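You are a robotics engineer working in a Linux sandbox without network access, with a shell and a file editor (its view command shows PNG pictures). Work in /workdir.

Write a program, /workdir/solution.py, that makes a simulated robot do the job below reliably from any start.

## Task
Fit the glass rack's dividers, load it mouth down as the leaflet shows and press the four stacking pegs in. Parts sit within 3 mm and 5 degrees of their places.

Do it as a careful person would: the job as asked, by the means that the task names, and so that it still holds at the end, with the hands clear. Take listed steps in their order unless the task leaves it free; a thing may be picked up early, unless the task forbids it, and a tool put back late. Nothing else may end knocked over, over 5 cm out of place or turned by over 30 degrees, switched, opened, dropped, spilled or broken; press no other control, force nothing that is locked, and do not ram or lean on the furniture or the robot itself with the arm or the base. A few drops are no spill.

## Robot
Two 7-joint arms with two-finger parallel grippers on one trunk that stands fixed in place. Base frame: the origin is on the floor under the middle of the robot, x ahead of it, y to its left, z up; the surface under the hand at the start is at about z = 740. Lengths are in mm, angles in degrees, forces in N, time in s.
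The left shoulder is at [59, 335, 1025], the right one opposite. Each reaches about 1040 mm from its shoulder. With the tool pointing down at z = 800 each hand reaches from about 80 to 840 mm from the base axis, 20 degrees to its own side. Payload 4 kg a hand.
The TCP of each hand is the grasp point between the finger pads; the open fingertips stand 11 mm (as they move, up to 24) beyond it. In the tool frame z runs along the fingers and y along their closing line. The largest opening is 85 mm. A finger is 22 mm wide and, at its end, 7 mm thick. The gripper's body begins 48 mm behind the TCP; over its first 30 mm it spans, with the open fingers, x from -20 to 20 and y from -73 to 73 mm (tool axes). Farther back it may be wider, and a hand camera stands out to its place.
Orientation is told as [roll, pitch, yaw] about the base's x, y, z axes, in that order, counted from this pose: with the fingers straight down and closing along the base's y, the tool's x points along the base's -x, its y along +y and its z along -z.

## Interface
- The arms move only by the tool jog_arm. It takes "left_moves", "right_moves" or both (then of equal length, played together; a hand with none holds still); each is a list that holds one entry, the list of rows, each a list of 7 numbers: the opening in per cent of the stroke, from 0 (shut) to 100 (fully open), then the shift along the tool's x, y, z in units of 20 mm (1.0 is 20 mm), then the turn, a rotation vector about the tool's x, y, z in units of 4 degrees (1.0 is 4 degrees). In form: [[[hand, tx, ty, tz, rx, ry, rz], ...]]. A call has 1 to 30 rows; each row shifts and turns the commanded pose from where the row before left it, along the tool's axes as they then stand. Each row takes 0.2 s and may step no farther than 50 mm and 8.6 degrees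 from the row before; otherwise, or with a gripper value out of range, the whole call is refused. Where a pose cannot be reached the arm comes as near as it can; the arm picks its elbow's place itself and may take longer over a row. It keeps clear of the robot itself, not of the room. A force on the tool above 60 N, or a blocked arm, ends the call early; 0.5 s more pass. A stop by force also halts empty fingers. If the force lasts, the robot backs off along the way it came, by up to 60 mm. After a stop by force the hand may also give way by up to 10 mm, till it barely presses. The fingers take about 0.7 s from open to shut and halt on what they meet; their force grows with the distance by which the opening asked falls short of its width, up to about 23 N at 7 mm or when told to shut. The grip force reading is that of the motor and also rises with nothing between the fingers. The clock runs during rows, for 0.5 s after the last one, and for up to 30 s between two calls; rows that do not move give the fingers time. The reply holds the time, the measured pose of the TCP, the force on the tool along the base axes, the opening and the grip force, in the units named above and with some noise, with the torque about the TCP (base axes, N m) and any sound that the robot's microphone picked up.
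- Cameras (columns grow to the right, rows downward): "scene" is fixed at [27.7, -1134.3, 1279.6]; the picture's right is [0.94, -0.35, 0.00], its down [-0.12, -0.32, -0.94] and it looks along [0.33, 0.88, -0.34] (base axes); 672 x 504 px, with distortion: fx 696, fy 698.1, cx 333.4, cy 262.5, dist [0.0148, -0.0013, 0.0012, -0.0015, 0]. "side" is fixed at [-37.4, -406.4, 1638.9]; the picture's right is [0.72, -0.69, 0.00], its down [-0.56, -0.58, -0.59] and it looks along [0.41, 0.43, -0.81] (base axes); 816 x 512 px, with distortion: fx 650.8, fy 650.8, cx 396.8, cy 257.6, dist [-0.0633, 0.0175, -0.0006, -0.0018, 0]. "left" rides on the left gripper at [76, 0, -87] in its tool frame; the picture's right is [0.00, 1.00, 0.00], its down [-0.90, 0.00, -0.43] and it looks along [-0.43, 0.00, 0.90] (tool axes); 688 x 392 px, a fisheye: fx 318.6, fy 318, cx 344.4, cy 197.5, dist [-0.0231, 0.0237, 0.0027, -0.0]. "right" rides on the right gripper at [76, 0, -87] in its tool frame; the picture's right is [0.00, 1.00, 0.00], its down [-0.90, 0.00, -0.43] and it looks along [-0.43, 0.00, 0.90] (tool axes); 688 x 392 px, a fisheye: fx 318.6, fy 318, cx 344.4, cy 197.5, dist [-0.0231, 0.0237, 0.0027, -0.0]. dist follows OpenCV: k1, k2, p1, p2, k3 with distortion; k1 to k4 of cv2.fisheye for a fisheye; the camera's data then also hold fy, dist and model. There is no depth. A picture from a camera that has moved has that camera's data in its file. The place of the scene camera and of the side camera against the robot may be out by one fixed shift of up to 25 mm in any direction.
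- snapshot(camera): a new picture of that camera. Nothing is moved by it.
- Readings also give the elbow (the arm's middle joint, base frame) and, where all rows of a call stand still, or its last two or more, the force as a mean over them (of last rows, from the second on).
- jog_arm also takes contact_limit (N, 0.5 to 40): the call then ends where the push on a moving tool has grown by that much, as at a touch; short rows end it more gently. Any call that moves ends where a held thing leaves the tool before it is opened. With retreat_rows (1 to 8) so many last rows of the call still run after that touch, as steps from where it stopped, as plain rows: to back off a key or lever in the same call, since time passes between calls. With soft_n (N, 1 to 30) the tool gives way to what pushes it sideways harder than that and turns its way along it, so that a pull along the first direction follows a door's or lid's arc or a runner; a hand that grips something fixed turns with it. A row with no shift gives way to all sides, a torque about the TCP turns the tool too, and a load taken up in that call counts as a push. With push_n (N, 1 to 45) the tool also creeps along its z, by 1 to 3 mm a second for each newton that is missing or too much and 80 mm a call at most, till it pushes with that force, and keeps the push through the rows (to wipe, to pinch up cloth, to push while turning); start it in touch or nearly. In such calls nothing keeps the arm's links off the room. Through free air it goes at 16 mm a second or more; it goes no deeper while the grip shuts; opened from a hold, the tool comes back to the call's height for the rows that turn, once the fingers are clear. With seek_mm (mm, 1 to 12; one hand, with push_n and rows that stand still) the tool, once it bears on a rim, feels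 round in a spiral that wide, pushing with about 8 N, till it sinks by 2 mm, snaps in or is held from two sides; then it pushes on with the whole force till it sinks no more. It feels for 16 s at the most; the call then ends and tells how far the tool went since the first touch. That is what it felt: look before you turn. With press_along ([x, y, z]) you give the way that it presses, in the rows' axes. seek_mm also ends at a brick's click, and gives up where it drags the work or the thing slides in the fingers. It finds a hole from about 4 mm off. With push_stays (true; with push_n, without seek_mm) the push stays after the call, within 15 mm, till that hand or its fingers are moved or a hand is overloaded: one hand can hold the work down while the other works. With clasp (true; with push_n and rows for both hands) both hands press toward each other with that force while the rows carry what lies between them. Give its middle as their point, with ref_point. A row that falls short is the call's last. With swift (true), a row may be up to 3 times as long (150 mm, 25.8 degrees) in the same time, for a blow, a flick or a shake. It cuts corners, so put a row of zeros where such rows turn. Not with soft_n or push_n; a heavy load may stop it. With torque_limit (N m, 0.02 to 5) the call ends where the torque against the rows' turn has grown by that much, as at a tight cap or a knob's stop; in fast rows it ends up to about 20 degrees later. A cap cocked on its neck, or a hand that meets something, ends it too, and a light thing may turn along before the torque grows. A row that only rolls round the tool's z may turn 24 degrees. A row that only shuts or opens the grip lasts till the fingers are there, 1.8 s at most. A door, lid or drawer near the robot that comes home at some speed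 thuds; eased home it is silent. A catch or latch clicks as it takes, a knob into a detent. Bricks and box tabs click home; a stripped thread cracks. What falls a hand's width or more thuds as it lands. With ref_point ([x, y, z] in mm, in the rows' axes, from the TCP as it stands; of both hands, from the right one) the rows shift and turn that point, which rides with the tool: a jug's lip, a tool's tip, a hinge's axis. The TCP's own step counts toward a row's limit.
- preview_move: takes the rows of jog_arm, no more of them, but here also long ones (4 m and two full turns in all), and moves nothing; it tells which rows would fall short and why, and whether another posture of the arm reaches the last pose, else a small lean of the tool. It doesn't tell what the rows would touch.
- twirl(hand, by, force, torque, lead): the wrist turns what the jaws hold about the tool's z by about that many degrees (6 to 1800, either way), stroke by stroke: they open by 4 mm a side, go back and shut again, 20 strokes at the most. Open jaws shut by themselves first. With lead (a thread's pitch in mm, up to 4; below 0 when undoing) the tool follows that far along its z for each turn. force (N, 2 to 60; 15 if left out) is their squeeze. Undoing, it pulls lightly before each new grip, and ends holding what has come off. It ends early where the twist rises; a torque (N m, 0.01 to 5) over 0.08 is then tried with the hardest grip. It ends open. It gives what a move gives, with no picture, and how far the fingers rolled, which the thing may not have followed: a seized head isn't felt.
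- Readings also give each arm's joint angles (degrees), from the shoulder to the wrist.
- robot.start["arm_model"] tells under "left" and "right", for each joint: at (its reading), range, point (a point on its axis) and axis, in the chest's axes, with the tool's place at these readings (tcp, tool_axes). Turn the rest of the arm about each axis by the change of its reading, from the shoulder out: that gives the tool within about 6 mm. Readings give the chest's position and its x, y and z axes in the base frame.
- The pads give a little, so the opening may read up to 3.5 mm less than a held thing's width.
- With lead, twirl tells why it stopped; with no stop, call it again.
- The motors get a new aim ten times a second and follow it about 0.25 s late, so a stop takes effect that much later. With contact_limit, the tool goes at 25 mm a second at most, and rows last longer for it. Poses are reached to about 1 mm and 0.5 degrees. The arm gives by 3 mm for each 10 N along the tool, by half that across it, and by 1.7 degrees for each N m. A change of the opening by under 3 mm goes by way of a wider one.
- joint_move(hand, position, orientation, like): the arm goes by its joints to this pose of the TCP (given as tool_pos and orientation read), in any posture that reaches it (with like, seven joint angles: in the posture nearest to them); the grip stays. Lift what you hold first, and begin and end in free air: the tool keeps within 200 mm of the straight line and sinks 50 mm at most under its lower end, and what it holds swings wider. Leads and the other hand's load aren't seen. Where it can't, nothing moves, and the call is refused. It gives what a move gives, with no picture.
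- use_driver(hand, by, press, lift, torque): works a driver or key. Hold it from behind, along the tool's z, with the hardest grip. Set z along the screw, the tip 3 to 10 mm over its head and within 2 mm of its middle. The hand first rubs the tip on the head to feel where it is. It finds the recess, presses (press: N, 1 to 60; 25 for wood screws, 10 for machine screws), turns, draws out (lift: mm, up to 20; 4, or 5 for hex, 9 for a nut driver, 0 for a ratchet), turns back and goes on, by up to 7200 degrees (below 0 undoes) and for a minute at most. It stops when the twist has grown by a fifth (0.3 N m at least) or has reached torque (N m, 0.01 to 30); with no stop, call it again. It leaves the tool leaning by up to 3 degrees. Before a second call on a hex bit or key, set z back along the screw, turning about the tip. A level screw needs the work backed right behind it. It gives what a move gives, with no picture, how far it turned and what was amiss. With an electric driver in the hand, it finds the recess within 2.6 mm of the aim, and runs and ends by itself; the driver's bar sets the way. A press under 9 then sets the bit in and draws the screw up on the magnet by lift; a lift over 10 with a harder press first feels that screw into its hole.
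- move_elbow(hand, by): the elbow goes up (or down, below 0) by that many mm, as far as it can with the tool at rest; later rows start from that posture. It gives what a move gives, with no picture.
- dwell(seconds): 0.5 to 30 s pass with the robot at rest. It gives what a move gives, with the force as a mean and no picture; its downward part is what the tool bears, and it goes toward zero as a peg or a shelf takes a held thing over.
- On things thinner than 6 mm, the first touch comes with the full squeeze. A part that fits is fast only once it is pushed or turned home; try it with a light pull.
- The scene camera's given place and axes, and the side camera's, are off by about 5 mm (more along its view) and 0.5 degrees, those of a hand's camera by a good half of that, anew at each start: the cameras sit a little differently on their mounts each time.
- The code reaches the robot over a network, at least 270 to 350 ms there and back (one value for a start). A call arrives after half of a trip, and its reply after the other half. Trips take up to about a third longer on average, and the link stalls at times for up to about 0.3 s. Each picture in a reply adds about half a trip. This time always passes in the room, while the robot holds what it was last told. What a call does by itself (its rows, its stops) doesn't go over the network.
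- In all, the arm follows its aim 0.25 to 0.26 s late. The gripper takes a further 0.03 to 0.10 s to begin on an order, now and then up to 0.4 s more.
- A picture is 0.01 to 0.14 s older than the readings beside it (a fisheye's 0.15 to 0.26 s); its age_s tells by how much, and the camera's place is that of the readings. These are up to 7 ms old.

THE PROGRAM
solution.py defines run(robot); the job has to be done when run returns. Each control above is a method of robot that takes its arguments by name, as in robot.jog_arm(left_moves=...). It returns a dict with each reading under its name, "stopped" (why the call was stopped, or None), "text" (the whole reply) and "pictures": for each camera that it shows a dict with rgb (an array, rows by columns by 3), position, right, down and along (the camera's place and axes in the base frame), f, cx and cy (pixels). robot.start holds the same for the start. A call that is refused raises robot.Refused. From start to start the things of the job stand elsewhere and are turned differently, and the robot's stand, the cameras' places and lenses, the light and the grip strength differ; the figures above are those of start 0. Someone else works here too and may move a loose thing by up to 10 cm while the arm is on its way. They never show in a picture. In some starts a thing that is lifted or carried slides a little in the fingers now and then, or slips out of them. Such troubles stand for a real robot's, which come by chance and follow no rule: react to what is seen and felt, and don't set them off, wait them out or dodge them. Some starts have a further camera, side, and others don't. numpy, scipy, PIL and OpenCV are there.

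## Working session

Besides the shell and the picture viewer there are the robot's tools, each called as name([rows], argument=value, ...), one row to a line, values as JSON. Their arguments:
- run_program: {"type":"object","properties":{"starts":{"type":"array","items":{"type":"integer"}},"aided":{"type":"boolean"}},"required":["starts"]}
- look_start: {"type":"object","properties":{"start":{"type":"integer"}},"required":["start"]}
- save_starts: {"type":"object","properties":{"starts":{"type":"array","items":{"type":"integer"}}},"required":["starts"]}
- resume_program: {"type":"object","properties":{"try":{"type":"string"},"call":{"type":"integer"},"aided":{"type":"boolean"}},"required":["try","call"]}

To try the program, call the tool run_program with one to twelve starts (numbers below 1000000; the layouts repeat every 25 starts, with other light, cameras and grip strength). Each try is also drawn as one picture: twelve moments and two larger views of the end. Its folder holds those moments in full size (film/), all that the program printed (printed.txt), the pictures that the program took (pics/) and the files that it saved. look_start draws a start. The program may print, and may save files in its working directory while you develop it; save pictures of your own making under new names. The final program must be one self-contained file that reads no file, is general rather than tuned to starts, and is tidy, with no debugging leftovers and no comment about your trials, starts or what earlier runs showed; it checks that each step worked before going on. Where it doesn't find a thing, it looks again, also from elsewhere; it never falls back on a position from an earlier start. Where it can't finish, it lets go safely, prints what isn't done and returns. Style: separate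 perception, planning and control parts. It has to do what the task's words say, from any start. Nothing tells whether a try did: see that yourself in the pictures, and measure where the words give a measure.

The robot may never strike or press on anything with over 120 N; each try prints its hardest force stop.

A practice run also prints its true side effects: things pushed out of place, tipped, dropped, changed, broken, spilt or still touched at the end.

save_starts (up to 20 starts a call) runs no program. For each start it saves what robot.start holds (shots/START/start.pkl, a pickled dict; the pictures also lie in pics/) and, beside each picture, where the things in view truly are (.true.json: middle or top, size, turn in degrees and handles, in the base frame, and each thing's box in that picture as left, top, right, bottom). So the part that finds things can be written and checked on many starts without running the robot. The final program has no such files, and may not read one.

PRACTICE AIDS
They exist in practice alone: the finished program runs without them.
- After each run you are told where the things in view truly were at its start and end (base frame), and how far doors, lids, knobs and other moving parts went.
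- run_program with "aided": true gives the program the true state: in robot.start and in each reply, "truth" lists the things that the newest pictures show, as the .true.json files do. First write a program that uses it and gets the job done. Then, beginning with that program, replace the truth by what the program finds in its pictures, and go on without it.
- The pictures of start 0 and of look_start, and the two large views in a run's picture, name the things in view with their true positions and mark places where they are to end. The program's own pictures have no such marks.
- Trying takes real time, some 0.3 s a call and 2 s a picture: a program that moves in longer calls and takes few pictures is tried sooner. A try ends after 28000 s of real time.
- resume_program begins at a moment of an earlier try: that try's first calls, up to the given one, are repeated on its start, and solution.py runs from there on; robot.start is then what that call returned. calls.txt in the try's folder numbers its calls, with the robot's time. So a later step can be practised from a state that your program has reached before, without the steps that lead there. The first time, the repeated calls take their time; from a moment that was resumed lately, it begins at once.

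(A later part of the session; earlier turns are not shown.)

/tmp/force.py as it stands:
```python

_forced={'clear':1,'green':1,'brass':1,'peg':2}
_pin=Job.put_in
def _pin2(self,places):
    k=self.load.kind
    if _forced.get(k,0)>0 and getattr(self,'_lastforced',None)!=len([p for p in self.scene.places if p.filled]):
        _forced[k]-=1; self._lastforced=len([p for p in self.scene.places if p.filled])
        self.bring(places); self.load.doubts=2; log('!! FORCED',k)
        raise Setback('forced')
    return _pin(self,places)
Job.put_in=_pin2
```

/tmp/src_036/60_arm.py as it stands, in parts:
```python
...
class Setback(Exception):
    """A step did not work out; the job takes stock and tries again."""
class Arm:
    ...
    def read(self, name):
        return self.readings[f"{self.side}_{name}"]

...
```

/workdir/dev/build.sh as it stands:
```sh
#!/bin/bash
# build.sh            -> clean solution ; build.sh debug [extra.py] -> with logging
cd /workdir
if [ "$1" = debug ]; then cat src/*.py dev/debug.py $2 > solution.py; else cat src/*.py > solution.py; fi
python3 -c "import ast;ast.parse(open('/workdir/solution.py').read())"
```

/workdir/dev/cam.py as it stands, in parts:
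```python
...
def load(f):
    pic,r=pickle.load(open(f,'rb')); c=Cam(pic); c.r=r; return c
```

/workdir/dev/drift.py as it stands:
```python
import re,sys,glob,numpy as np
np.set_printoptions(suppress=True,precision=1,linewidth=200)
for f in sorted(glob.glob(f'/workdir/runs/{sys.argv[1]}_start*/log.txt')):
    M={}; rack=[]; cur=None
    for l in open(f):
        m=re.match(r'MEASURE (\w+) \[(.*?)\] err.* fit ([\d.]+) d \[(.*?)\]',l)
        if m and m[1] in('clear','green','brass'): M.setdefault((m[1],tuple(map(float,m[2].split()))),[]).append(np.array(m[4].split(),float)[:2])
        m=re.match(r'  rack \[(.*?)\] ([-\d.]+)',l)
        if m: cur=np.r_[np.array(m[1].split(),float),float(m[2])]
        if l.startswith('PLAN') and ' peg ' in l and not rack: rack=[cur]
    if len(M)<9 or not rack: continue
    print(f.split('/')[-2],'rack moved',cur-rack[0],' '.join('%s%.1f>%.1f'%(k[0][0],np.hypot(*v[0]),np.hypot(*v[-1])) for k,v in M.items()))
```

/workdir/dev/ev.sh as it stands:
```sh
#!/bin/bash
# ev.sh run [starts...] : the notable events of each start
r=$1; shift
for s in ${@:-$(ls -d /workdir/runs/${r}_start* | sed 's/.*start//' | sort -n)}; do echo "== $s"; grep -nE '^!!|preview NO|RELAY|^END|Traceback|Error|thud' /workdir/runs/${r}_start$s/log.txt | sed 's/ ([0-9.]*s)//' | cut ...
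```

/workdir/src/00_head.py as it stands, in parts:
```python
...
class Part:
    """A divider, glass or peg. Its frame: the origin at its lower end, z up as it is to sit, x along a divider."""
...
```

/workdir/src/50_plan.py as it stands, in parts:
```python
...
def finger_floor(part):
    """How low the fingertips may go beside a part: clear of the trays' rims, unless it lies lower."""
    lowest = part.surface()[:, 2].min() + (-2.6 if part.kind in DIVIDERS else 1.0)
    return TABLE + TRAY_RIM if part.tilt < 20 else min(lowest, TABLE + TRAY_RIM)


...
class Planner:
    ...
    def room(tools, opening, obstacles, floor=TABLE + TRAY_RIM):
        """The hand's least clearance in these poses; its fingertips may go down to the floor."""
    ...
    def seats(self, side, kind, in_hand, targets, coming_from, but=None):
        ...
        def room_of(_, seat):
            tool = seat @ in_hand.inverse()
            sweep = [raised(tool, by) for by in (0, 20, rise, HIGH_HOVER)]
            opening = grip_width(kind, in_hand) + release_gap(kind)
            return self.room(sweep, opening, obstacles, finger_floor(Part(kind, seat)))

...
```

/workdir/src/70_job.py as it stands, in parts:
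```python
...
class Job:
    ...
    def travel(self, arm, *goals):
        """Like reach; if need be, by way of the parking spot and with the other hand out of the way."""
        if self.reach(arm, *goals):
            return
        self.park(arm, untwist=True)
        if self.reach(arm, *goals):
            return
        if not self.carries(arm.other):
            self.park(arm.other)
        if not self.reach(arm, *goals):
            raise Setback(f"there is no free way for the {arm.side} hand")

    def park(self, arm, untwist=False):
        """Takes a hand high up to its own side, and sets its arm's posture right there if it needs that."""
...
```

```bash
cd /workdir; cat > /tmp/sub.py <<'E'
def sub(path, *pairs):
    s=open(path).read()
    for a,b in pairs:
        assert s.count(a)==1,(path,a,s.count(a))
        s=s.replace(a,b)
    open(path,'w').write(s)
E
python3 - <<'E'
exec(open('/tmp/sub.py').read())
sub('src/50_plan.py',("return self.room(sweep, opening, obstacles, finger_floor(Part(kind, seat)))","return self.room(sweep, opening, obstacles, finger_floor(Part(kind, seat)) - 2.5)"))
sub('src/70_job.py',("""        else:
            self.park(arm, untwist=True)
            raise Setback(f"there is no spot""","""        else:
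            load.doubts = 0
            self.park(arm, untwist=True)
            raise Setback(f"there is no spot"""))
E
sed -i "s/_forced={.*/_forced={'peg':4}/" /tmp/force.py; dev/build.sh debug /tmp/force.py; sed -n '525,600p' runs/037_start302/log.txt | cut -c1-190 | grep -v "#"
```

```text
     look v121 right [351.7  36.4 856.1] call 514
  recheck  (0.2s)
!! LOST peg [337.2   1.8 749.5]
!! FOUND peg [348.6  30.2 767.5] tilt 0 fit 0.91
!! SETBACK in fetch : the stacking peg or its neighbours are not where they were
PLAN left peg at [436.1 465.4 753.8] tilt 90 cost 180.9 skew -30 open 58 tool [438.1 457.8 775.9] [ 19.8   7.2 156.1] end [387.7 -92.  819. ] [ 20.5 -72.2 195.8] (6.3s)
     look v122 left [448.8 426.7 861.4] call 521
  recheck p[ 0.  -0.2 -0.1]:0.96 p[-0.4 -1.2 -0.3]:0.88 (0.0s)
     look v123 left [441.4 442.2 814.2] call 523
HELD peg w 19.3 in hand [-25.2   0.2  31. ] ax[ 96  -1 -26] yaw-135.6 (6.6s)
     look v124 left [389.2 -92.1 848.8] call 531
     look v125 right [ 404.3 -306.   939.2] call 532
  rack [516.   23.6] 0.82 share 0.87 (0.0s)
  INHAND peg [-19.3   0.1  29.3] ax[ 97  -1 -26] yaw-135.8 fit 0.70 (0.1s)
     look v126 left [386.6 -86.  842.9] call 536
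     look v127 right [ 404.2 -306.   939.2] call 537
  rack [515.7  23.6] 0.88 share 0.89 (0.0s)
  INHAND peg [-19.   0.  29.] ax[ 96  -1 -27] yaw-136.8 fit 0.77 (0.1s)
!! FORCED peg
!! SETBACK in fill_next : forced
!! untwist left -> [ 444.1  458.1 1029.8] [108. -37.  92.  94.  37.  85. 161.] (0.0s)
!! untwist right -> [ 445.1 -441.7 1030.2] [-64.  32. -77.  92.  32.  81. 164.] (0.0s)
     look v128 left [409.4 563.7 811.5] call 548
     look v129 right [ 445.1 -441.9 1030.1] call 549
  INHAND peg [-20.9   0.6  29.5] ax[ 97  -1 -26] yaw-134.7 fit 0.82 (0.1s)
!! untwist left -> [ 444.9  458.1 1029.8] [-64.  30. -72.  91.  29.  80. 170.] (0.0s)
!! untwist right -> [ 445.1 -441.8 1030.1] [-64.  32. -77.  92.  32.  81. 164.] (0.0s)
PLAN left peg at [408.4 565.2 749.5] tilt 90 cost 56.0 skew 0 open 40 tool [390.3 565.2 768.6] [ -0. -30.   0.] end [626.7 151.8 831.9] [-58.2  14.6  75.9] (1.6s)
     look v130 left [345.5 563.1 848.2] call 563
  recheck p[ 1.4 -1.5  0. ]:0.85 p[-0.2  4.3  0. ]:0.94 (0.1s)
!! SETBACK in fetch : the stacking peg or its neighbours are not where they were
!! untwist left -> [ 445.2  457.8 1030.6] [-67.  37. -83.  91.  37.  84. 162.] (0.0s)
!! untwist right -> [ 444.8 -442.2 1030.2] [-64.  33. -77.  92.  32.  81. 164.] (0.0s)
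PLAN left peg at [408.2 569.5 749.5] tilt 90 cost 60.2 skew 0 open 40 tool [390.1 569.4 768.6] [  0.2 -30.    0.4] end [390.2 -86.3 831.9] [  0.9 -60.  180.9] (1.7s)
     look v131 left [345.  569.6 847.8] call 576
  recheck p[0.5 0.1 0. ]:0.95 (0.0s)
     look v132 left [367.4 570.4 806.4] call 578
HELD peg w 18.7 in hand [-29.9   0.   39.6] ax[ 87   0 -50] yaw-179.8 (2.0s)
     look v133 left [390.3 -86.4 861.2] call 591
```

run_program(starts=[73,304])

```text
start 73: the program ran to its end; ended at 1072 s after 666 calls; force stops 0; side effects: none; picture: runs/038_start73/film.png
truly, at the start (base frame, mm): 
truly, at the end (base frame, mm): glass rack middle [575.0, -115.0, 770.0], turned -89.0 degrees; blue divider middle [608.0, -114.0, 773.0], turned -89.0 degrees; yellow divider middle [574.0, -82.0, 773.0], turned -179.0 degrees; blue divider middle [542.0, -116.0, 773.0], turned -89.0 degrees; yellow divider middle [575.0, -148.0, 773.0], turned -179.0 degrees; brass measure middle [507.0, -50.0, 784.0], turned 46.0 degrees; brass measure middle [510.0, -183.0, 784.0], turned 91.0 degrees; brass measure middle [509.0, -116.0, 784.0], turned 94.0 degrees; green beaker middle [575.0, -115.0, 787.0], turned 91.0 degrees; green beaker middle [574.0, -50.0, 787.0], turned 91.0 degrees; green beaker middle [577.0, -182.0, 787.0], turned 91.0 degrees; tasting glass middle [640.0, -47.0, 790.0], turned 90.0 degrees; tasting glass middle [642.0, -181.0, 790.0], turned 91.0 degrees; tasting glass middle [640.0, -113.0, 790.0], turned 91.0 degrees; stacking peg middle [469.0, -225.0, 815.0], turned 119.0 degrees; stacking peg middle [685.0, -221.0, 815.0], turned -168.0 degrees

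start 304: the program ran to its end; ended at 1070 s after 658 calls; force stops 0; side effects: none; picture: runs/038_start304/film.png
truly, at the start (base frame, mm): glass rack middle [567.0, -98.0, 770.0], turned -80.0 degrees; blue divider middle [680.0, 195.0, 771.0], turned -90.0 degrees; yellow divider middle [625.0, 195.0, 771.0], turned -90.0 degrees; blue divider middle [570.0, 195.0, 771.0], turned -90.0 degrees; yellow divider middle [515.0, 195.0, 771.0], turned -90.0 degrees; brass measure middle [655.0, -312.0, 782.0], turned 90.0 degrees; brass measure middle [555.0, -478.0, 782.0], turned 90.0 degrees; brass measure middle [455.0, -395.0, 782.0], turned 90.0 degrees; green beaker middle [655.0, -395.0, 785.0], turned 90.0 degrees; green beaker middle [555.0, -312.0, 785.0], turned 90.0 degrees; green beaker middle [455.0, -478.0, 785.0], turned 90.0 degrees; tasting glass middle [455.0, -312.0, 788.0], turned 90.0 degrees; tasting glass middle [555.0, -395.0, 788.0], turned 90.0 degrees; tasting glass middle [655.0, -478.0, 788.0], turned 90.0 degrees; stacking peg middle [762.0, 201.0, 749.0], turned 83.0 degrees; stacking peg middle [388.0, 18.0, 767.0], turned 75.0 degrees
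truly, at the end (base frame, mm): glass rack middle [567.0, -98.0, 770.0], turned -80.0 degrees; blue divider middle [600.0, -92.0, 773.0], turned -80.0 degrees; yellow divider middle [562.0, -65.0, 773.0], turned -170.0 degrees; blue divider middle [535.0, -104.0, 773.0], turned -80.0 degrees; yellow divider middle [573.0, -130.0, 773.0], turned -170.0 degrees; brass measure middle [491.0, -45.0, 784.0], turned 84.0 degrees; brass measure middle [513.0, -175.0, 784.0], turned 85.0 degrees; brass measure middle [503.0, -109.0, 784.0], turned 84.0 degrees; green beaker middle [567.0, -98.0, 787.0], turned 85.0 degrees; green beaker middle [557.0, -33.0, 787.0], turned 85.0 degrees; green beaker middle [579.0, -162.0, 787.0], turned 85.0 degrees; tasting glass middle [622.0, -21.0, 790.0], turned 55.0 degrees; tasting glass middle [633.0, -86.0, 790.0], turned 70.0 degrees; tasting glass middle [644.0, -152.0, 790.0], turned 85.0 degrees; stacking peg middle [479.0, -223.0, 814.0], turned 171.0 degrees; stacking peg middle [443.0, -10.0, 815.0], turned 84.0 degrees
```

```bash
cd /workdir; ls runs | tail -4; W=170 N=45 dev/ev.sh 038 | grep -vE "untwist|TUMBLED|no route"; for s in 73 304; do grep -cE "seek_mm" runs/038_start$s/log.txt; grep "MEASURE peg" runs/038_start$s/log.txt | tail -4; done
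```

```text
037_start302
037_start73
038_start304
038_start73
== 73
427:!! SETBACK in fetch : the stacking peg or its neighbours are not where they were
452:!! FORCED peg
453:!! SETBACK in fill_next : forced
517:!! FORCED peg
518:!! SETBACK in fill_next : forced
573:!! FORCED peg
574:!! SETBACK in fill_next : forced
632:!! FORCED peg
633:!! SETBACK in fill_next : forced
696:END 17
== 304
171:!! LOST clear [ 455.6 -311.5  788.3]
172:!! FOUND clear [ 425.6 -306.   788.2] tilt 0 fit 0.78
173:!! SETBACK in fetch : the tasting glass is no longer under the hand
449:!! FORCED peg
450:!! SETBACK in fill_next : forced
465:!! LOST peg [590.5 195.2 753.5]
466:!! FOUND peg [589.3 177.1 753.5] tilt 90 fit 0.92
467:!! SETBACK in fetch : the stacking peg or its neighbours are not where they were
518:!! FORCED peg
519:!! SETBACK in fill_next : forced
573:!! FORCED peg
574:!! SETBACK in fill_next : forced
629:!! FORCED peg
630:!! SETBACK in fill_next : forced
693:END 17
0
MEASURE peg [108. 108.] err [0.3 0.5 0.9] fit 0.88 d [0.3 0.1 0.5] (0.1s)
MEASURE peg [ 108. -108.] err [0.2 1.3 1.1] fit 0.93 d [0.1 0.1 1.3] (0.0s)
MEASURE peg [-108.  108.] err [0.3 1.9 0.6] fit 0.82 d [-0.1  0.2  1.9] (0.0s)
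MEASURE peg [-108. -108.] err [0.6 0.3 0.4] fit 0.83 d [-0.6  0.   0.3] (0.0s)
0
MEASURE peg [108. 108.] err [0.8 0.6 0.4] fit 0.95 d [0.6 0.5 0.6] (0.1s)
MEASURE peg [ 108. -108.] err [0.7 0.7 0.4] fit 0.95 d [ 0.6 -0.3  0.7] (0.0s)
MEASURE peg [-108.  108.] err [0.3 1.5 1.5] fit 0.93 d [ 0.3 -0.1  1.5] (0.0s)
MEASURE peg [-108. -108.] err [0.2 0.4 0.3] fit 0.84 d [-0.1 -0.2  0.4] (0.0s)
```

```bash
cd /workdir; cp -r src /tmp/src_039; dev/build.sh debug
```

```text
(no output)
```

run_program(starts=[310,311,312,313,314,315,316,317,318,319,320,321])

```text
start 310: the program ran to its end; ended at 1466 s after 656 calls; force stops 0; side effects: none; picture: runs/039_start310/film.png
truly, at the start (base frame, mm): 
truly, at the end (base frame, mm): glass rack middle [505.0, -9.0, 770.0], turned -98.0 degrees; blue divider middle [473.0, -4.0, 773.0], turned -98.0 degrees; yellow divider middle [510.0, 23.0, 773.0], turned -8.0 degrees; blue divider middle [538.0, -13.0, 773.0], turned -98.0 degrees; yellow divider middle [501.0, -42.0, 773.0], turned -8.0 degrees; brass measure middle [448.0, 66.0, 784.0], turned 96.0 degrees; brass measure middle [430.0, -66.0, 784.0], turned 96.0 degrees; brass measure middle [439.0, 0.0, 784.0], turned 96.0 degrees; green beaker middle [505.0, -9.0, 787.0], turned 96.0 degrees; green beaker middle [514.0, 56.0, 787.0], turned 97.0 degrees; green beaker middle [496.0, -75.0, 787.0], turned 96.0 degrees; tasting glass middle [579.0, 47.0, 790.0], turned 36.0 degrees; tasting glass middle [570.0, -18.0, 790.0], turned 96.0 degrees; tasting glass middle [561.0, -84.0, 790.0], turned 96.0 degrees; stacking peg middle [627.0, 83.0, 815.0], turned -161.0 degrees; stacking peg middle [383.0, -100.0, 815.0], turned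 160.0 degrees
Stopped: no stacking peg was found where a hand can take it.
Not done: 1 of 4 of the kind 'stacking peg' not seen in place.

start 311: the program ran to its end; ended at 875 s after 514 calls; force stops 0; side effects: none; picture: runs/039_start311/film.png
truly, at the start (base frame, mm): glass rack middle [517.0, 15.0, 770.0], turned 91.0 degrees; blue divider middle [686.0, 298.0, 771.0], turned -91.0 degrees; yellow divider middle [631.0, 299.0, 771.0], turned -91.0 degrees; blue divider middle [576.0, 300.0, 771.0], turned -91.0 degrees; yellow divider middle [521.0, 300.0, 771.0], turned -91.0 degrees; brass measure middle [656.0, -208.0, 782.0], turned 89.0 degrees; brass measure middle [554.0, -373.0, 782.0], turned 89.0 degrees; brass measure middle [455.0, -289.0, 782.0], turned 89.0 degrees; green beaker middle [655.0, -291.0, 785.0], turned 89.0 degrees; green beaker middle [556.0, -207.0, 785.0], turned 89.0 degrees; green beaker middle [454.0, -372.0, 785.0], turned 89.0 degrees; tasting glass middle [456.0, -206.0, 788.0], turned 89.0 degrees; tasting glass middle [555.0, -290.0, 788.0], turned 89.0 degrees; tasting glass middle [654.0, -374.0, 788.0], turned 89.0 degrees; stacking peg middle [492.0, 272.0, 771.0], turned 72.0 degrees; stacking peg middle [718.0, 359.0, 771.0], turned -89.0 degrees
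truly, at the end (base frame, mm): glass rack middle [516.0, 14.0, 770.0], turned 91.0 degrees; blue divider middle [484.0, 14.0, 773.0], turned -89.0 degrees; yellow divider middle [516.0, 47.0, 773.0], turned 1.0 degrees; blue divider middle [550.0, 15.0, 773.0], turned -89.0 degrees; yellow divider middle [518.0, -19.0, 773.0], turned -179.0 degrees; brass measure middle [583.0, -50.0, 784.0], turned 90.0 degrees; brass measure middle [582.0, 81.0, 784.0], turned 91.0 degrees; brass measure middle [583.0, 15.0, 784.0], turned 91.0 degrees; green beaker middle [518.0, -52.0, 787.0], turned 120.0 degrees; green beaker middle [515.0, 79.0, 787.0], turned 91.0 degrees; green beaker middle [517.0, 13.0, 787.0], turned 90.0 degrees; tasting glass middle [448.0, 79.0, 790.0], turned 30.0 degrees; tasting glass middle [451.0, 13.0, 790.0], turned 91.0 degrees; tasting glass middle [451.0, -53.0, 790.0], turned 91.0 degrees; stacking peg middle [411.0, -96.0, 815.0], turned 74.0 degrees; stacking peg middle [406.0, 120.0, 815.0], turned -88.0 degrees

start 312: the program ran to its end; ended at 1039 s after 646 calls; force stops 0; side effects: none; picture: runs/039_start312/film.png
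truly, at the start (base frame, mm): 
truly, at the end (base frame, mm): glass rack middle [445.0, -7.0, 770.0], turned 6.0 degrees; blue divider middle [442.0, 25.0, 773.0], turned -174.0 degrees; yellow divider middle [412.0, -11.0, 773.0], turned -85.0 degrees; blue divider middle [448.0, -40.0, 773.0], turned -174.0 degrees; yellow divider middle [477.0, -4.0, 773.0], turned -84.0 degrees; brass measure middle [519.0, -68.0, 784.0], turned 96.0 degrees; brass measure middle [385.0, -79.0, 784.0], turned 97.0 degrees; brass measure middle [451.0, -73.0, 784.0], turned 97.0 degrees; green beaker middle [446.0, -7.0, 787.0], turned 96.0 degrees; green beaker middle [511.0, -1.0, 787.0], turned 98.0 degrees; green beaker middle [379.0, -14.0, 787.0], turned 96.0 degrees; tasting glass middle [505.0, 65.0, 790.0], turned 95.0 degrees; tasting glass middle [373.0, 52.0, 790.0], turned 50.0 degrees; tasting glass middle [439.0, 59.0, 790.0], turned 172.0 degrees; stacking peg middle [563.0, -104.0, 815.0], turned -20.0 degrees; stacking peg middle [542.0, 111.0, 815.0], turned 129.0 degrees

start 313: the program ran to its end; ended at 915 s after 557 calls; force stops 0; side effects: none; picture: runs/039_start313/film.png
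truly, at the start (base frame, mm): 
truly, at the end (base frame, mm): glass rack middle [528.0, 92.0, 770.0], turned -91.0 degrees; blue divider middle [495.0, 93.0, 773.0], turned -91.0 degrees; yellow divider middle [528.0, 60.0, 773.0], turned -1.0 degrees; blue divider middle [561.0, 92.0, 773.0], turned -91.0 degrees; yellow divider middle [529.0, 125.0, 773.0], turned 179.0 degrees; brass measure middle [463.0, 159.0, 784.0], turned 88.0 degrees; brass measure middle [462.0, 25.0, 784.0], turned 92.0 degrees; brass measure middle [462.0, 93.0, 784.0], turned 97.0 degrees; green beaker middle [527.0, 92.0, 787.0], turned 89.0 degrees; green beaker middle [527.0, 26.0, 787.0], turned -117.0 degrees; green beaker middle [528.0, 158.0, 787.0], turned 119.0 degrees; tasting glass middle [593.0, 26.0, 790.0], turned 88.0 degrees; tasting glass middle [594.0, 92.0, 790.0], turned 118.0 degrees; tasting glass middle [595.0, 159.0, 790.0], turned -47.0 degrees; stacking peg middle [419.0, -14.0, 815.0], turned 62.0 degrees; stacking peg middle [637.0, 199.0, 815.0], turned -61.0 degrees

start 314: the program ran to its end; ended at 835 s after 517 calls; force stops 0; side effects: none; picture: runs/039_start314/film.png
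truly, at the start (base frame, mm): glass rack middle [468.0, -39.0, 770.0], turned -90.0 degrees; blue divider middle [640.0, 241.0, 771.0], turned -91.0 degrees; yellow divider middle [585.0, 241.0, 771.0], turned -91.0 degrees; blue divider middle [530.0, 242.0, 771.0], turned -91.0 degrees; yellow divider middle [475.0, 243.0, 771.0], turned -91.0 degrees; brass measure middle [608.0, -266.0, 782.0], turned 89.0 degrees; brass measure middle [505.0, -430.0, 782.0], turned 89.0 degrees; brass measure middle [406.0, -346.0, 782.0], turned 89.0 degrees; green beaker middle [606.0, -349.0, 785.0], turned 89.0 degrees; green beaker middle [508.0, -264.0, 785.0], turned 89.0 degrees; green beaker middle [405.0, -429.0, 785.0], turned 89.0 degrees; tasting glass middle [408.0, -263.0, 788.0], turned 89.0 degrees; tasting glass middle [506.0, -347.0, 788.0], turned 89.0 degrees; tasting glass middle [605.0, -432.0, 788.0], turned 89.0 degrees; stacking peg middle [358.0, 184.0, 771.0], turned 149.0 degrees; stacking peg middle [504.0, 201.0, 771.0], turned -71.0 degrees
truly, at the end (base frame, mm): glass rack middle [467.0, -40.0, 770.0], turned -90.0 degrees; blue divider middle [434.0, -40.0, 773.0], turned -90.0 degrees; yellow divider middle [467.0, -8.0, 773.0], turned 0.0 degrees; blue divider middle [500.0, -40.0, 773.0], turned -90.0 degrees; yellow divider middle [468.0, -73.0, 773.0], turned 0.0 degrees; brass measure middle [402.0, 26.0, 784.0], turned 89.0 degrees; brass measure middle [401.0, -106.0, 784.0], turned 89.0 degrees; brass measure middle [401.0, -40.0, 784.0], turned 89.0 degrees; green beaker middle [467.0, -40.0, 787.0], turned 90.0 degrees; green beaker middle [467.0, 26.0, 787.0], turned 89.0 degrees; green beaker middle [467.0, -106.0,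 787.0], turned 89.0 degrees; tasting glass middle [534.0, 26.0, 790.0], turned 44.0 degrees; tasting glass middle [534.0, -41.0, 790.0], turned 89.0 degrees; tasting glass middle [533.0, -107.0, 790.0], turned 89.0 degrees; stacking peg middle [576.0, 67.0, 815.0], turned 149.0 degrees; stacking peg middle [359.0, -148.0, 815.0], turned -71.0 degrees

start 315: the program ran to its end; ended at 1017 s after 596 calls; force stops 0; side effects: none; picture: runs/039_start315/film.png
truly, at the start (base frame, mm): glass rack middle [397.0, 53.0, 770.0], turned -90.0 degrees; blue divider middle [571.0, 348.0, 771.0], turned -94.0 degrees; yellow divider middle [516.0, 352.0, 771.0], turned -94.0 degrees; blue divider middle [461.0, 356.0, 771.0], turned -94.0 degrees; yellow divider middle [407.0, 360.0, 771.0], turned -94.0 degrees; brass measure middle [509.0, -156.0, 782.0], turned 86.0 degrees; brass measure middle [397.0, -314.0, 782.0], turned 86.0 degrees; brass measure middle [303.0, -224.0, 782.0], turned 86.0 degrees; green beaker middle [503.0, -239.0, 785.0], turned 86.0 degrees; green beaker middle [409.0, -149.0, 785.0], turned 86.0 degrees; green beaker middle [297.0, -307.0, 785.0], turned 86.0 degrees; tasting glass middle [309.0, -141.0, 788.0], turned 86.0 degrees; tasting glass middle [403.0, -231.0, 788.0], turned 86.0 degrees; tasting glass middle [497.0, -322.0, 788.0], turned 86.0 degrees; stacking peg middle [216.0, 423.0, 767.0], turned 38.0 degrees; stacking peg middle [501.0, 226.0, 771.0], turned -116.0 degrees
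truly, at the end (base frame, mm): glass rack middle [397.0, 53.0, 770.0], turned -90.0 degrees; blue divider middle [364.0, 53.0, 773.0], turned -90.0 degrees; yellow divider middle [398.0, 86.0, 773.0], turned 0.0 degrees; blue divider middle [430.0, 53.0, 773.0], turned -90.0 degrees; yellow divider middle [397.0, 20.0, 773.0], turned -180.0 degrees; brass measure middle [330.0, 120.0, 784.0], turned 56.0 degrees; brass measure middle [332.0, -12.0, 784.0], turned 86.0 degrees; brass measure middle [330.0, 53.0, 784.0], turned 86.0 degrees; green beaker middle [398.0, 54.0, 787.0], turned 86.0 degrees; green beaker middle [397.0, 120.0, 787.0], turned 85.0 degrees; green beaker middle [397.0, -11.0, 787.0], turned 100.0 degrees; tasting glass middle [463.0, 120.0, 790.0], turned 86.0 degrees; tasting glass middle [463.0, -12.0, 790.0], turned 86.0 degrees; tasting glass middle [463.0, 54.0, 790.0], turned 41.0 degrees; stacking peg middle [289.0, -54.0, 815.0], turned 36.0 degrees; stacking peg middle [505.0, -54.0, 815.0], turned -116.0 degrees

start 316: the program ran to its end; ended at 968 s after 564 calls; force stops 0; side effects: none; picture: runs/039_start316/film.png
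truly, at the start (base frame, mm): 
truly, at the end (base frame, mm): glass rack middle [414.0, -31.0, 770.0], turned -178.0 degrees; blue divider middle [415.0, -64.0, 773.0], turned -178.0 degrees; yellow divider middle [381.0, -33.0, 773.0], turned -88.0 degrees; blue divider middle [413.0, 2.0, 773.0], turned -178.0 degrees; yellow divider middle [447.0, -30.0, 773.0], turned -88.0 degrees; brass measure middle [478.0, 36.0, 784.0], turned 92.0 degrees; brass measure middle [346.0, 34.0, 784.0], turned 93.0 degrees; brass measure middle [411.0, 37.0, 784.0], turned 92.0 degrees; green beaker middle [413.0, -31.0, 787.0], turned 92.0 degrees; green beaker middle [480.0, -29.0, 787.0], turned 92.0 degrees; green beaker middle [347.0, -32.0, 787.0], turned 93.0 degrees; tasting glass middle [482.0, -93.0, 790.0], turned 47.0 degrees; tasting glass middle [416.0, -97.0, 790.0], turned 92.0 degrees; tasting glass middle [350.0, -99.0, 790.0], turned 92.0 degrees; stacking peg middle [526.0, -135.0, 815.0], turned -176.0 degrees; stacking peg middle [303.0, 74.0, 815.0], turned 31.0 degrees

start 317: the program ran to its end; ended at 804 s after 502 calls; force stops 0; side effects: none; picture: runs/039_start317/film.png
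truly, at the start (base frame, mm): 
truly, at the end (base frame, mm): glass rack middle [457.0, -14.0, 770.0], turned -90.0 degrees; blue divider middle [425.0, -14.0, 773.0], turned -90.0 degrees; yellow divider middle [458.0, 19.0, 773.0], turned 0.0 degrees; blue divider middle [491.0, -14.0, 773.0], turned -90.0 degrees; yellow divider middle [458.0, -47.0, 773.0], turned 0.0 degrees; brass measure middle [391.0, 51.0, 784.0], turned 65.0 degrees; brass measure middle [391.0, -81.0, 784.0], turned 102.0 degrees; brass measure middle [391.0, -16.0, 784.0], turned 91.0 degrees; green beaker middle [458.0, -15.0, 787.0], turned 91.0 degrees; green beaker middle [458.0, 51.0, 787.0], turned 90.0 degrees; green beaker middle [459.0, -81.0, 787.0], turned 76.0 degrees; tasting glass middle [524.0, 52.0, 790.0], turned 90.0 degrees; tasting glass middle [523.0, -14.0, 790.0], turned 90.0 degrees; tasting glass middle [523.0, -81.0, 790.0], turned 91.0 degrees; stacking peg middle [350.0, -123.0, 815.0], turned -162.0 degrees; stacking peg middle [350.0, 93.0, 815.0], turned 125.0 degrees

start 318: the program ran to its end; ended at 791 s after 492 calls; force stops 0; side effects: none; picture: runs/039_start318/film.png
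truly, at the start (base frame, mm): 
truly, at the end (base frame, mm): glass rack middle [613.0, -8.0, 770.0], turned -176.0 degrees; blue divider middle [611.0, 24.0, 773.0], turned -176.0 degrees; yellow divider middle [645.0, -7.0, 773.0], turned -86.0 degrees; blue divider middle [615.0, -42.0, 773.0], turned -176.0 degrees; yellow divider middle [580.0, -11.0, 773.0], turned -86.0 degrees; brass measure middle [675.0, 63.0, 784.0], turned 76.0 degrees; brass measure middle [608.0, 58.0, 784.0], turned 91.0 degrees; brass measure middle [542.0, 53.0, 784.0], turned 107.0 degrees; green beaker middle [679.0, -5.0, 787.0], turned 92.0 degrees; green beaker middle [614.0, -9.0, 787.0], turned 92.0 degrees; green beaker middle [546.0, -13.0, 787.0], turned 107.0 degrees; tasting glass middle [617.0, -74.0, 790.0], turned 92.0 degrees; tasting glass middle [551.0, -79.0, 790.0], turned 92.0 degrees; tasting glass middle [682.0, -70.0, 790.0], turned 92.0 degrees; stacking peg middle [728.0, -109.0, 815.0], turned -108.0 degrees; stacking peg middle [498.0, 93.0, 815.0], turned 142.0 degrees

start 319: the program ran to its end; ended at 944 s after 573 calls; force stops 0; side effects: none; picture: runs/039_start319/film.png
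truly, at the start (base frame, mm): 
truly, at the end (base frame, mm): glass rack middle [405.0, -61.0, 770.0], turned -90.0 degrees; blue divider middle [373.0, -61.0, 773.0], turned -90.0 degrees; yellow divider middle [406.0, -94.0, 773.0], turned 0.0 degrees; blue divider middle [439.0, -61.0, 773.0], turned -90.0 degrees; yellow divider middle [406.0, -28.0, 773.0], turned -180.0 degrees; brass measure middle [339.0, 4.0, 784.0], turned 60.0 degrees; brass measure middle [339.0, -61.0, 784.0], turned 60.0 degrees; brass measure middle [339.0, -128.0, 784.0], turned 121.0 degrees; green beaker middle [405.0, -62.0, 787.0], turned 90.0 degrees; green beaker middle [406.0, 5.0, 787.0], turned 90.0 degrees; green beaker middle [406.0, -126.0, 787.0], turned 120.0 degrees; tasting glass middle [472.0, 5.0, 790.0], turned 45.0 degrees; tasting glass middle [471.0, -60.0, 790.0], turned 90.0 degrees; tasting glass middle [472.0, -126.0, 790.0], turned 90.0 degrees; stacking peg middle [514.0, -169.0, 815.0], turned -50.0 degrees; stacking peg middle [298.0, -169.0, 815.0], turned 161.0 degrees

start 320: the program ran to its end; ended at 830 s after 510 calls; force stops 0; side effects: none; picture: runs/039_start320/film.png
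truly, at the start (base frame, mm): glass rack middle [407.0, -5.0, 770.0], turned 167.0 degrees; blue divider middle [579.0, 289.0, 771.0], turned -89.0 degrees; yellow divider middle [524.0, 288.0, 771.0], turned -89.0 degrees; blue divider middle [468.0, 287.0, 771.0], turned -89.0 degrees; yellow divider middle [413.0, 287.0, 771.0], turned -89.0 degrees; brass measure middle [559.0, -219.0, 782.0], turned 91.0 degrees; brass measure middle [461.0, -386.0, 782.0], turned 91.0 degrees; brass measure middle [360.0, -304.0, 782.0], turned 91.0 degrees; green beaker middle [560.0, -302.0, 785.0], turned 91.0 degrees; green beaker middle [459.0, -220.0, 785.0], turned 91.0 degrees; green beaker middle [361.0, -387.0, 785.0], turned 91.0 degrees; tasting glass middle [359.0, -221.0, 788.0], turned 91.0 degrees; tasting glass middle [460.0, -303.0, 788.0], turned 91.0 degrees; tasting glass middle [561.0, -385.0, 788.0], turned 91.0 degrees; stacking peg middle [497.0, 252.0, 771.0], turned -2.0 degrees; stacking peg middle [513.0, 170.0, 771.0], turned 89.0 degrees
truly, at the end (base frame, mm): glass rack middle [407.0, -6.0, 770.0], turned 167.0 degrees; blue divider middle [414.0, 27.0, 773.0], turned -13.0 degrees; yellow divider middle [375.0, 2.0, 773.0], turned -103.0 degrees; blue divider middle [400.0, -38.0, 773.0], turned -13.0 degrees; yellow divider middle [439.0, -13.0, 773.0], turned -103.0 degrees; brass measure middle [357.0, 73.0, 784.0], turned 93.0 degrees; brass measure middle [422.0, 59.0, 784.0], turned 93.0 degrees; brass measure middle [487.0, 43.0, 784.0], turned 93.0 degrees; green beaker middle [407.0, -6.0, 787.0], turned 93.0 degrees; green beaker middle [472.0, -21.0, 787.0], turned 93.0 degrees; green beaker middle [342.0, 9.0, 787.0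], turned 32.0 degrees; tasting glass middle [456.0, -84.0, 790.0], turned 92.0 degrees; tasting glass middle [392.0, -70.0, 790.0], turned 92.0 degrees; tasting glass middle [328.0, -55.0, 790.0], turned 93.0 degrees; stacking peg middle [536.0, 76.0, 815.0], turned 0.0 degrees; stacking peg middle [278.0, -87.0, 815.0], turned 91.0 degrees

start 321: the program ran to its end; ended at 917 s after 548 calls; force stops 0; side effects: none; picture: runs/039_start321/film.png
truly, at the start (base frame, mm): 
truly, at the end (base frame, mm): glass rack middle [452.0, 40.0, 770.0], turned -92.0 degrees; blue divider middle [420.0, 41.0, 773.0], turned -92.0 degrees; yellow divider middle [455.0, 72.0, 773.0], turned -2.0 degrees; blue divider middle [486.0, 38.0, 773.0], turned -92.0 degrees; yellow divider middle [451.0, 6.0, 773.0], turned -2.0 degrees; brass measure middle [391.0, 108.0, 784.0], turned 56.0 degrees; brass measure middle [384.0, -25.0, 784.0], turned 117.0 degrees; brass measure middle [387.0, 42.0, 784.0], turned 86.0 degrees; green beaker middle [454.0, 40.0, 787.0], turned 87.0 degrees; green beaker middle [455.0, 105.0, 787.0], turned 91.0 degrees; green beaker middle [450.0, -27.0, 787.0], turned 119.0 degrees; tasting glass middle [521.0, 104.0, 790.0], turned 26.0 degrees; tasting glass middle [518.0, 38.0, 790.0], turned 116.0 degrees; tasting glass middle [515.0, -29.0, 790.0], turned 86.0 degrees; stacking peg middle [565.0, 143.0, 815.0], turned 140.0 degrees; stacking peg middle [557.0, -72.0, 815.0], turned 54.0 degrees
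```

```bash
cd /workdir; W=150 N=30 dev/ev.sh 039 | grep -vE "no route|untwist|preview|TUMBLED"; python3 dev/drift.py 039 | tail -15
```

```text
== 310
483:!! SHOVES 4 ('left', array([711. , 252.7, 767.2]), array([711. , 234.7, 767.2]))
490:!! SETBACK in choose_fetch : no stacking peg was found where a hand can take it
503:!! EXAMINED [711.1 212.4 749.5] t90 f0.86
505:!! SHOVES 0 []
506:!! SETBACK in choose_fetch : no stacking peg was found where a hand can take it
521:!! EXAMINED [710.9 212.4 750.1] t90 f0.87
523:!! SHOVES 0 []
524:!! SETBACK in choose_fetch : no stacking peg was found where a hand can take it
540:!! EXAMINED [711.1 212.1 750. ] t90 f0.85
542:!! SHOVES 0 []
543:!! SETBACK in choose_fetch : no stacking peg was found where a hand can take it
559:!! EXAMINED [710.9 212.4 750.2] t90 f0.89
561:!! SHOVES 0 []
== 311
549:END 17
== 312
366:!! SETBACK in put_in : the brass measure slipped out of the fingers
377:!! EXAMINED [ 505.4 -377.6  782.1] t0 f0.89 | [ 405.4 -290.4  782.6] t0 f0.91
614:!! SETBACK in put_in : the tasting glass slipped out of the fingers
627:!! EXAMINED [440.9  63.  790.7] t0 f0.61
694:END 17
== 313
253:!! SETBACK in put_in : the green beaker slipped out of the fingers
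266:!! EXAMINED [ 606.8 -183.9  785.3] t0 f1.00 | [ 404.6 -263.5  785.1] t0 f0.97 | [ 503.2 -123.6  767.7] t95 f0.94
268:RELAY PLAN right green at [ 503.2 -123.6  767.7] tilt 95 cost 12.0 skew 0 open 72 tool [ 505.4 -111.5  777.9] [   5.3    1.1 -278.8] end None None
281:!! HANDOVERS 8 (array([ 33.5,  -4.6, -89.2]), array([-56.8,  -2.4,  41.5]), array([ 0. ,  0. , 77.9]))
591:END 17
== 314
73:!! LOST peg [503.1 201.3 771.5]
74:!! FOUND peg [502.5 201.2 771.5] tilt 0 fit 0.93
285:!! LOST green [ 606.3 -348.6  785.2]
286:!! FOUND green [ 546.6 -338.7  785.3] tilt 0 fit 1.00
287:!! SETBACK in fetch : the green beaker is no longer under the hand
562:END 17
== 315
347:!! SETBACK in put_in : the brass measure slipped out of the fingers
359:!! EXAMINED [ 396.8 -313.4  782.1] t0 f0.80 | [ 302.6 -223.   781.9] t0 f0.75 | [ 515.9 -172.5  782.3] t0 f0.88
448:!! LOST peg [197.1  -1.4 749.5]
449:!! SETBACK in fetch : the stacking peg or its neighbours are not where they were
559:!! EXAMINED 
591:!! EXAMINED [216.4 424.8 767.8] t2 f0.88
644:END 17
== 316
54:!! SETBACK in put_in : the blue divider slipped out of the fingers
70:!! EXAMINED [580.2 245.3 771.1] t0 f0.89 | [430.8 232.  767.4] t37 f0.98
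100:!! SHOVES 4 ('left', array([429.6, 117. , 791.6]), array([430.2, 169. , 791.6]))
107:!! SETBACK in choose_fetch : no blue divider was found where a hand can take it
118:!! EXAMINED [439.  262.  759.1] t61 f0.91
120:!! SHOVES 4 ('left', array([439.5, 376.5, 783.5]), array([439.2, 322.5, 783.5]))
127:!! SETBACK in choose_fetch : no blue divider was found where a hand can take it
141:!! EXAMINED [438.9 220.4 759.1] t61 f0.95
143:RELAY PLAN left blue at [438.8 220.4 759.1] tilt 61 cost 123.5 skew 0 open 68 tool [438.6 129.6 766.9] [ 6.8 -0.  89.8] end None None
155:!! SETBACK in fetch : the fingers did not close on the blue divider
166:!! FOUND blue [436.2 222.3 770.9] tilt 0 fit 1.00
606:END 17
== 317
382:!! LOST brass [ 453.3 -388.7  782.1]
383:!! FOUND brass [ 525.1 -350.7  782.1] tilt 0 fit 1.00
384:!! SETBACK in fetch : the brass measure is no longer under the hand
546:END 17
== 318
532:END 17
== 319
95:!! SETBACK in put_in : the blue divider met something on its way in
127:!! SETBACK in put_in : the yellow divider slipped out of the fingers
141:!! EXAMINED [476.  245.  771.1] t0 f0.89 | [381.9 232.4 766.9] t91 f0.97
144:RELAY PLAN left yellow at [381.9 232.4 766.9] tilt 91 cost 77.5 skew 0 open 75 tool [365.1 284.9 779.9] [ -0.7   0.8 107.9] end None None
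158:!! HANDOVERS 8 (array([-50. ,  30. ,   3.2]), array([ 42.4,  16.7, -20.6]), array([-17. ,   0. ,  52.4]))
612:END 17
== 320
545:END 17
== 321
262:!! LOST green [ 451.9 -174.8  785.4]
263:!! FOUND green [ 426.5 -254.2  785.2] tilt 0 fit 0.99
264:!! SETBACK in fetch : the green beaker is no longer under the hand
588:END 17
039_start310 rack moved [-0.5  0.4  0.1] c1.0>1.0 c0.6>0.6 c0.4>0.4 g1.0>1.0 g1.1>1.1 g1.0>1.0 b1.0>1.0 b1.3>1.3 b0.8>0.8
039_start311 rack moved [-0.2  0.3 -0. ] c1.7>0.9 c0.7>0.4 c1.2>2.2 g1.3>0.6 g0.4>0.3 g1.6>1.4 b1.1>0.7 b0.8>1.5 b0.8>1.3
039_start312 rack moved [ 0.   0.1 -0.1] c0.4>0.4 c0.6>0.4 c1.9>0.2 g0.6>0.6 g1.0>0.8 g0.9>0.6 b2.0>2.3 b0.9>0.8 b1.0>1.2
039_start313 rack moved [-0.1 -0.3  0. ] c0.7>0.2 c0.3>0.5 c0.6>0.6 g0.8>0.6 g1.0>0.5 g0.4>0.3 b0.8>0.2 b0.1>0.6 b2.1>2.2
039_start314 rack moved [-0.3  0.7 -0.2] c1.5>0.3 c0.3>0.7 c0.6>1.0 g0.7>0.4 g0.4>0.4 g0.5>0.2 b0.3>1.2 b0.6>0.8 b0.5>0.6
039_start315 rack moved [-0.3  0.1 -0.1] c0.2>1.1 c1.2>1.0 c0.9>0.8 g0.1>0.8 g1.0>1.0 g0.8>0.9 b1.3>2.2 b0.8>1.8 b0.6>0.3
039_start316 rack moved [ 0.2  0.2 -0.2] c1.3>1.1 c0.9>0.8 c0.4>0.4 g0.9>0.4 g1.1>0.4 g0.7>0.9 b1.3>1.2 b1.5>2.2 b0.6>1.6
039_start317 rack moved [ 0.   0.1 -0. ] c0.7>1.0 c0.8>0.8 c0.7>1.0 g0.4>0.7 g1.0>1.1 g1.3>1.2 b0.9>1.0 b0.8>1.8 b0.6>1.0
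039_start318 rack moved [-0.8 -1.9  0.6] c0.8>0.6 c0.3>0.3 c0.8>1.6 g0.7>0.6 g0.8>0.6 g1.4>1.2 b0.9>1.6 b1.2>0.8 b0.1>1.4
039_start319 rack moved [ 0.3  0.8 -0.2] c0.2>0.9 c1.2>0.5 c0.9>0.6 g0.7>0.3 g1.1>0.7 g0.9>0.9 b0.9>1.2 b0.7>1.1 b0.4>0.9
039_start320 rack moved [-0.1 -0.1  0. ] c1.1>0.6 c0.4>0.8 c0.7>0.6 g0.5>0.9 g0.7>0.7 g0.9>1.2 b0.3>0.3 b1.1>1.4 b0.5>0.9
039_start321 rack moved [-0.2  0.1  0.1] c1.4>0.8 c1.1>0.9 c0.5>1.4 g0.4>0.1 g1.2>1.1 g0.7>0.7 b1.4>1.5 b0.7>0.4 b0.6>1.4
```

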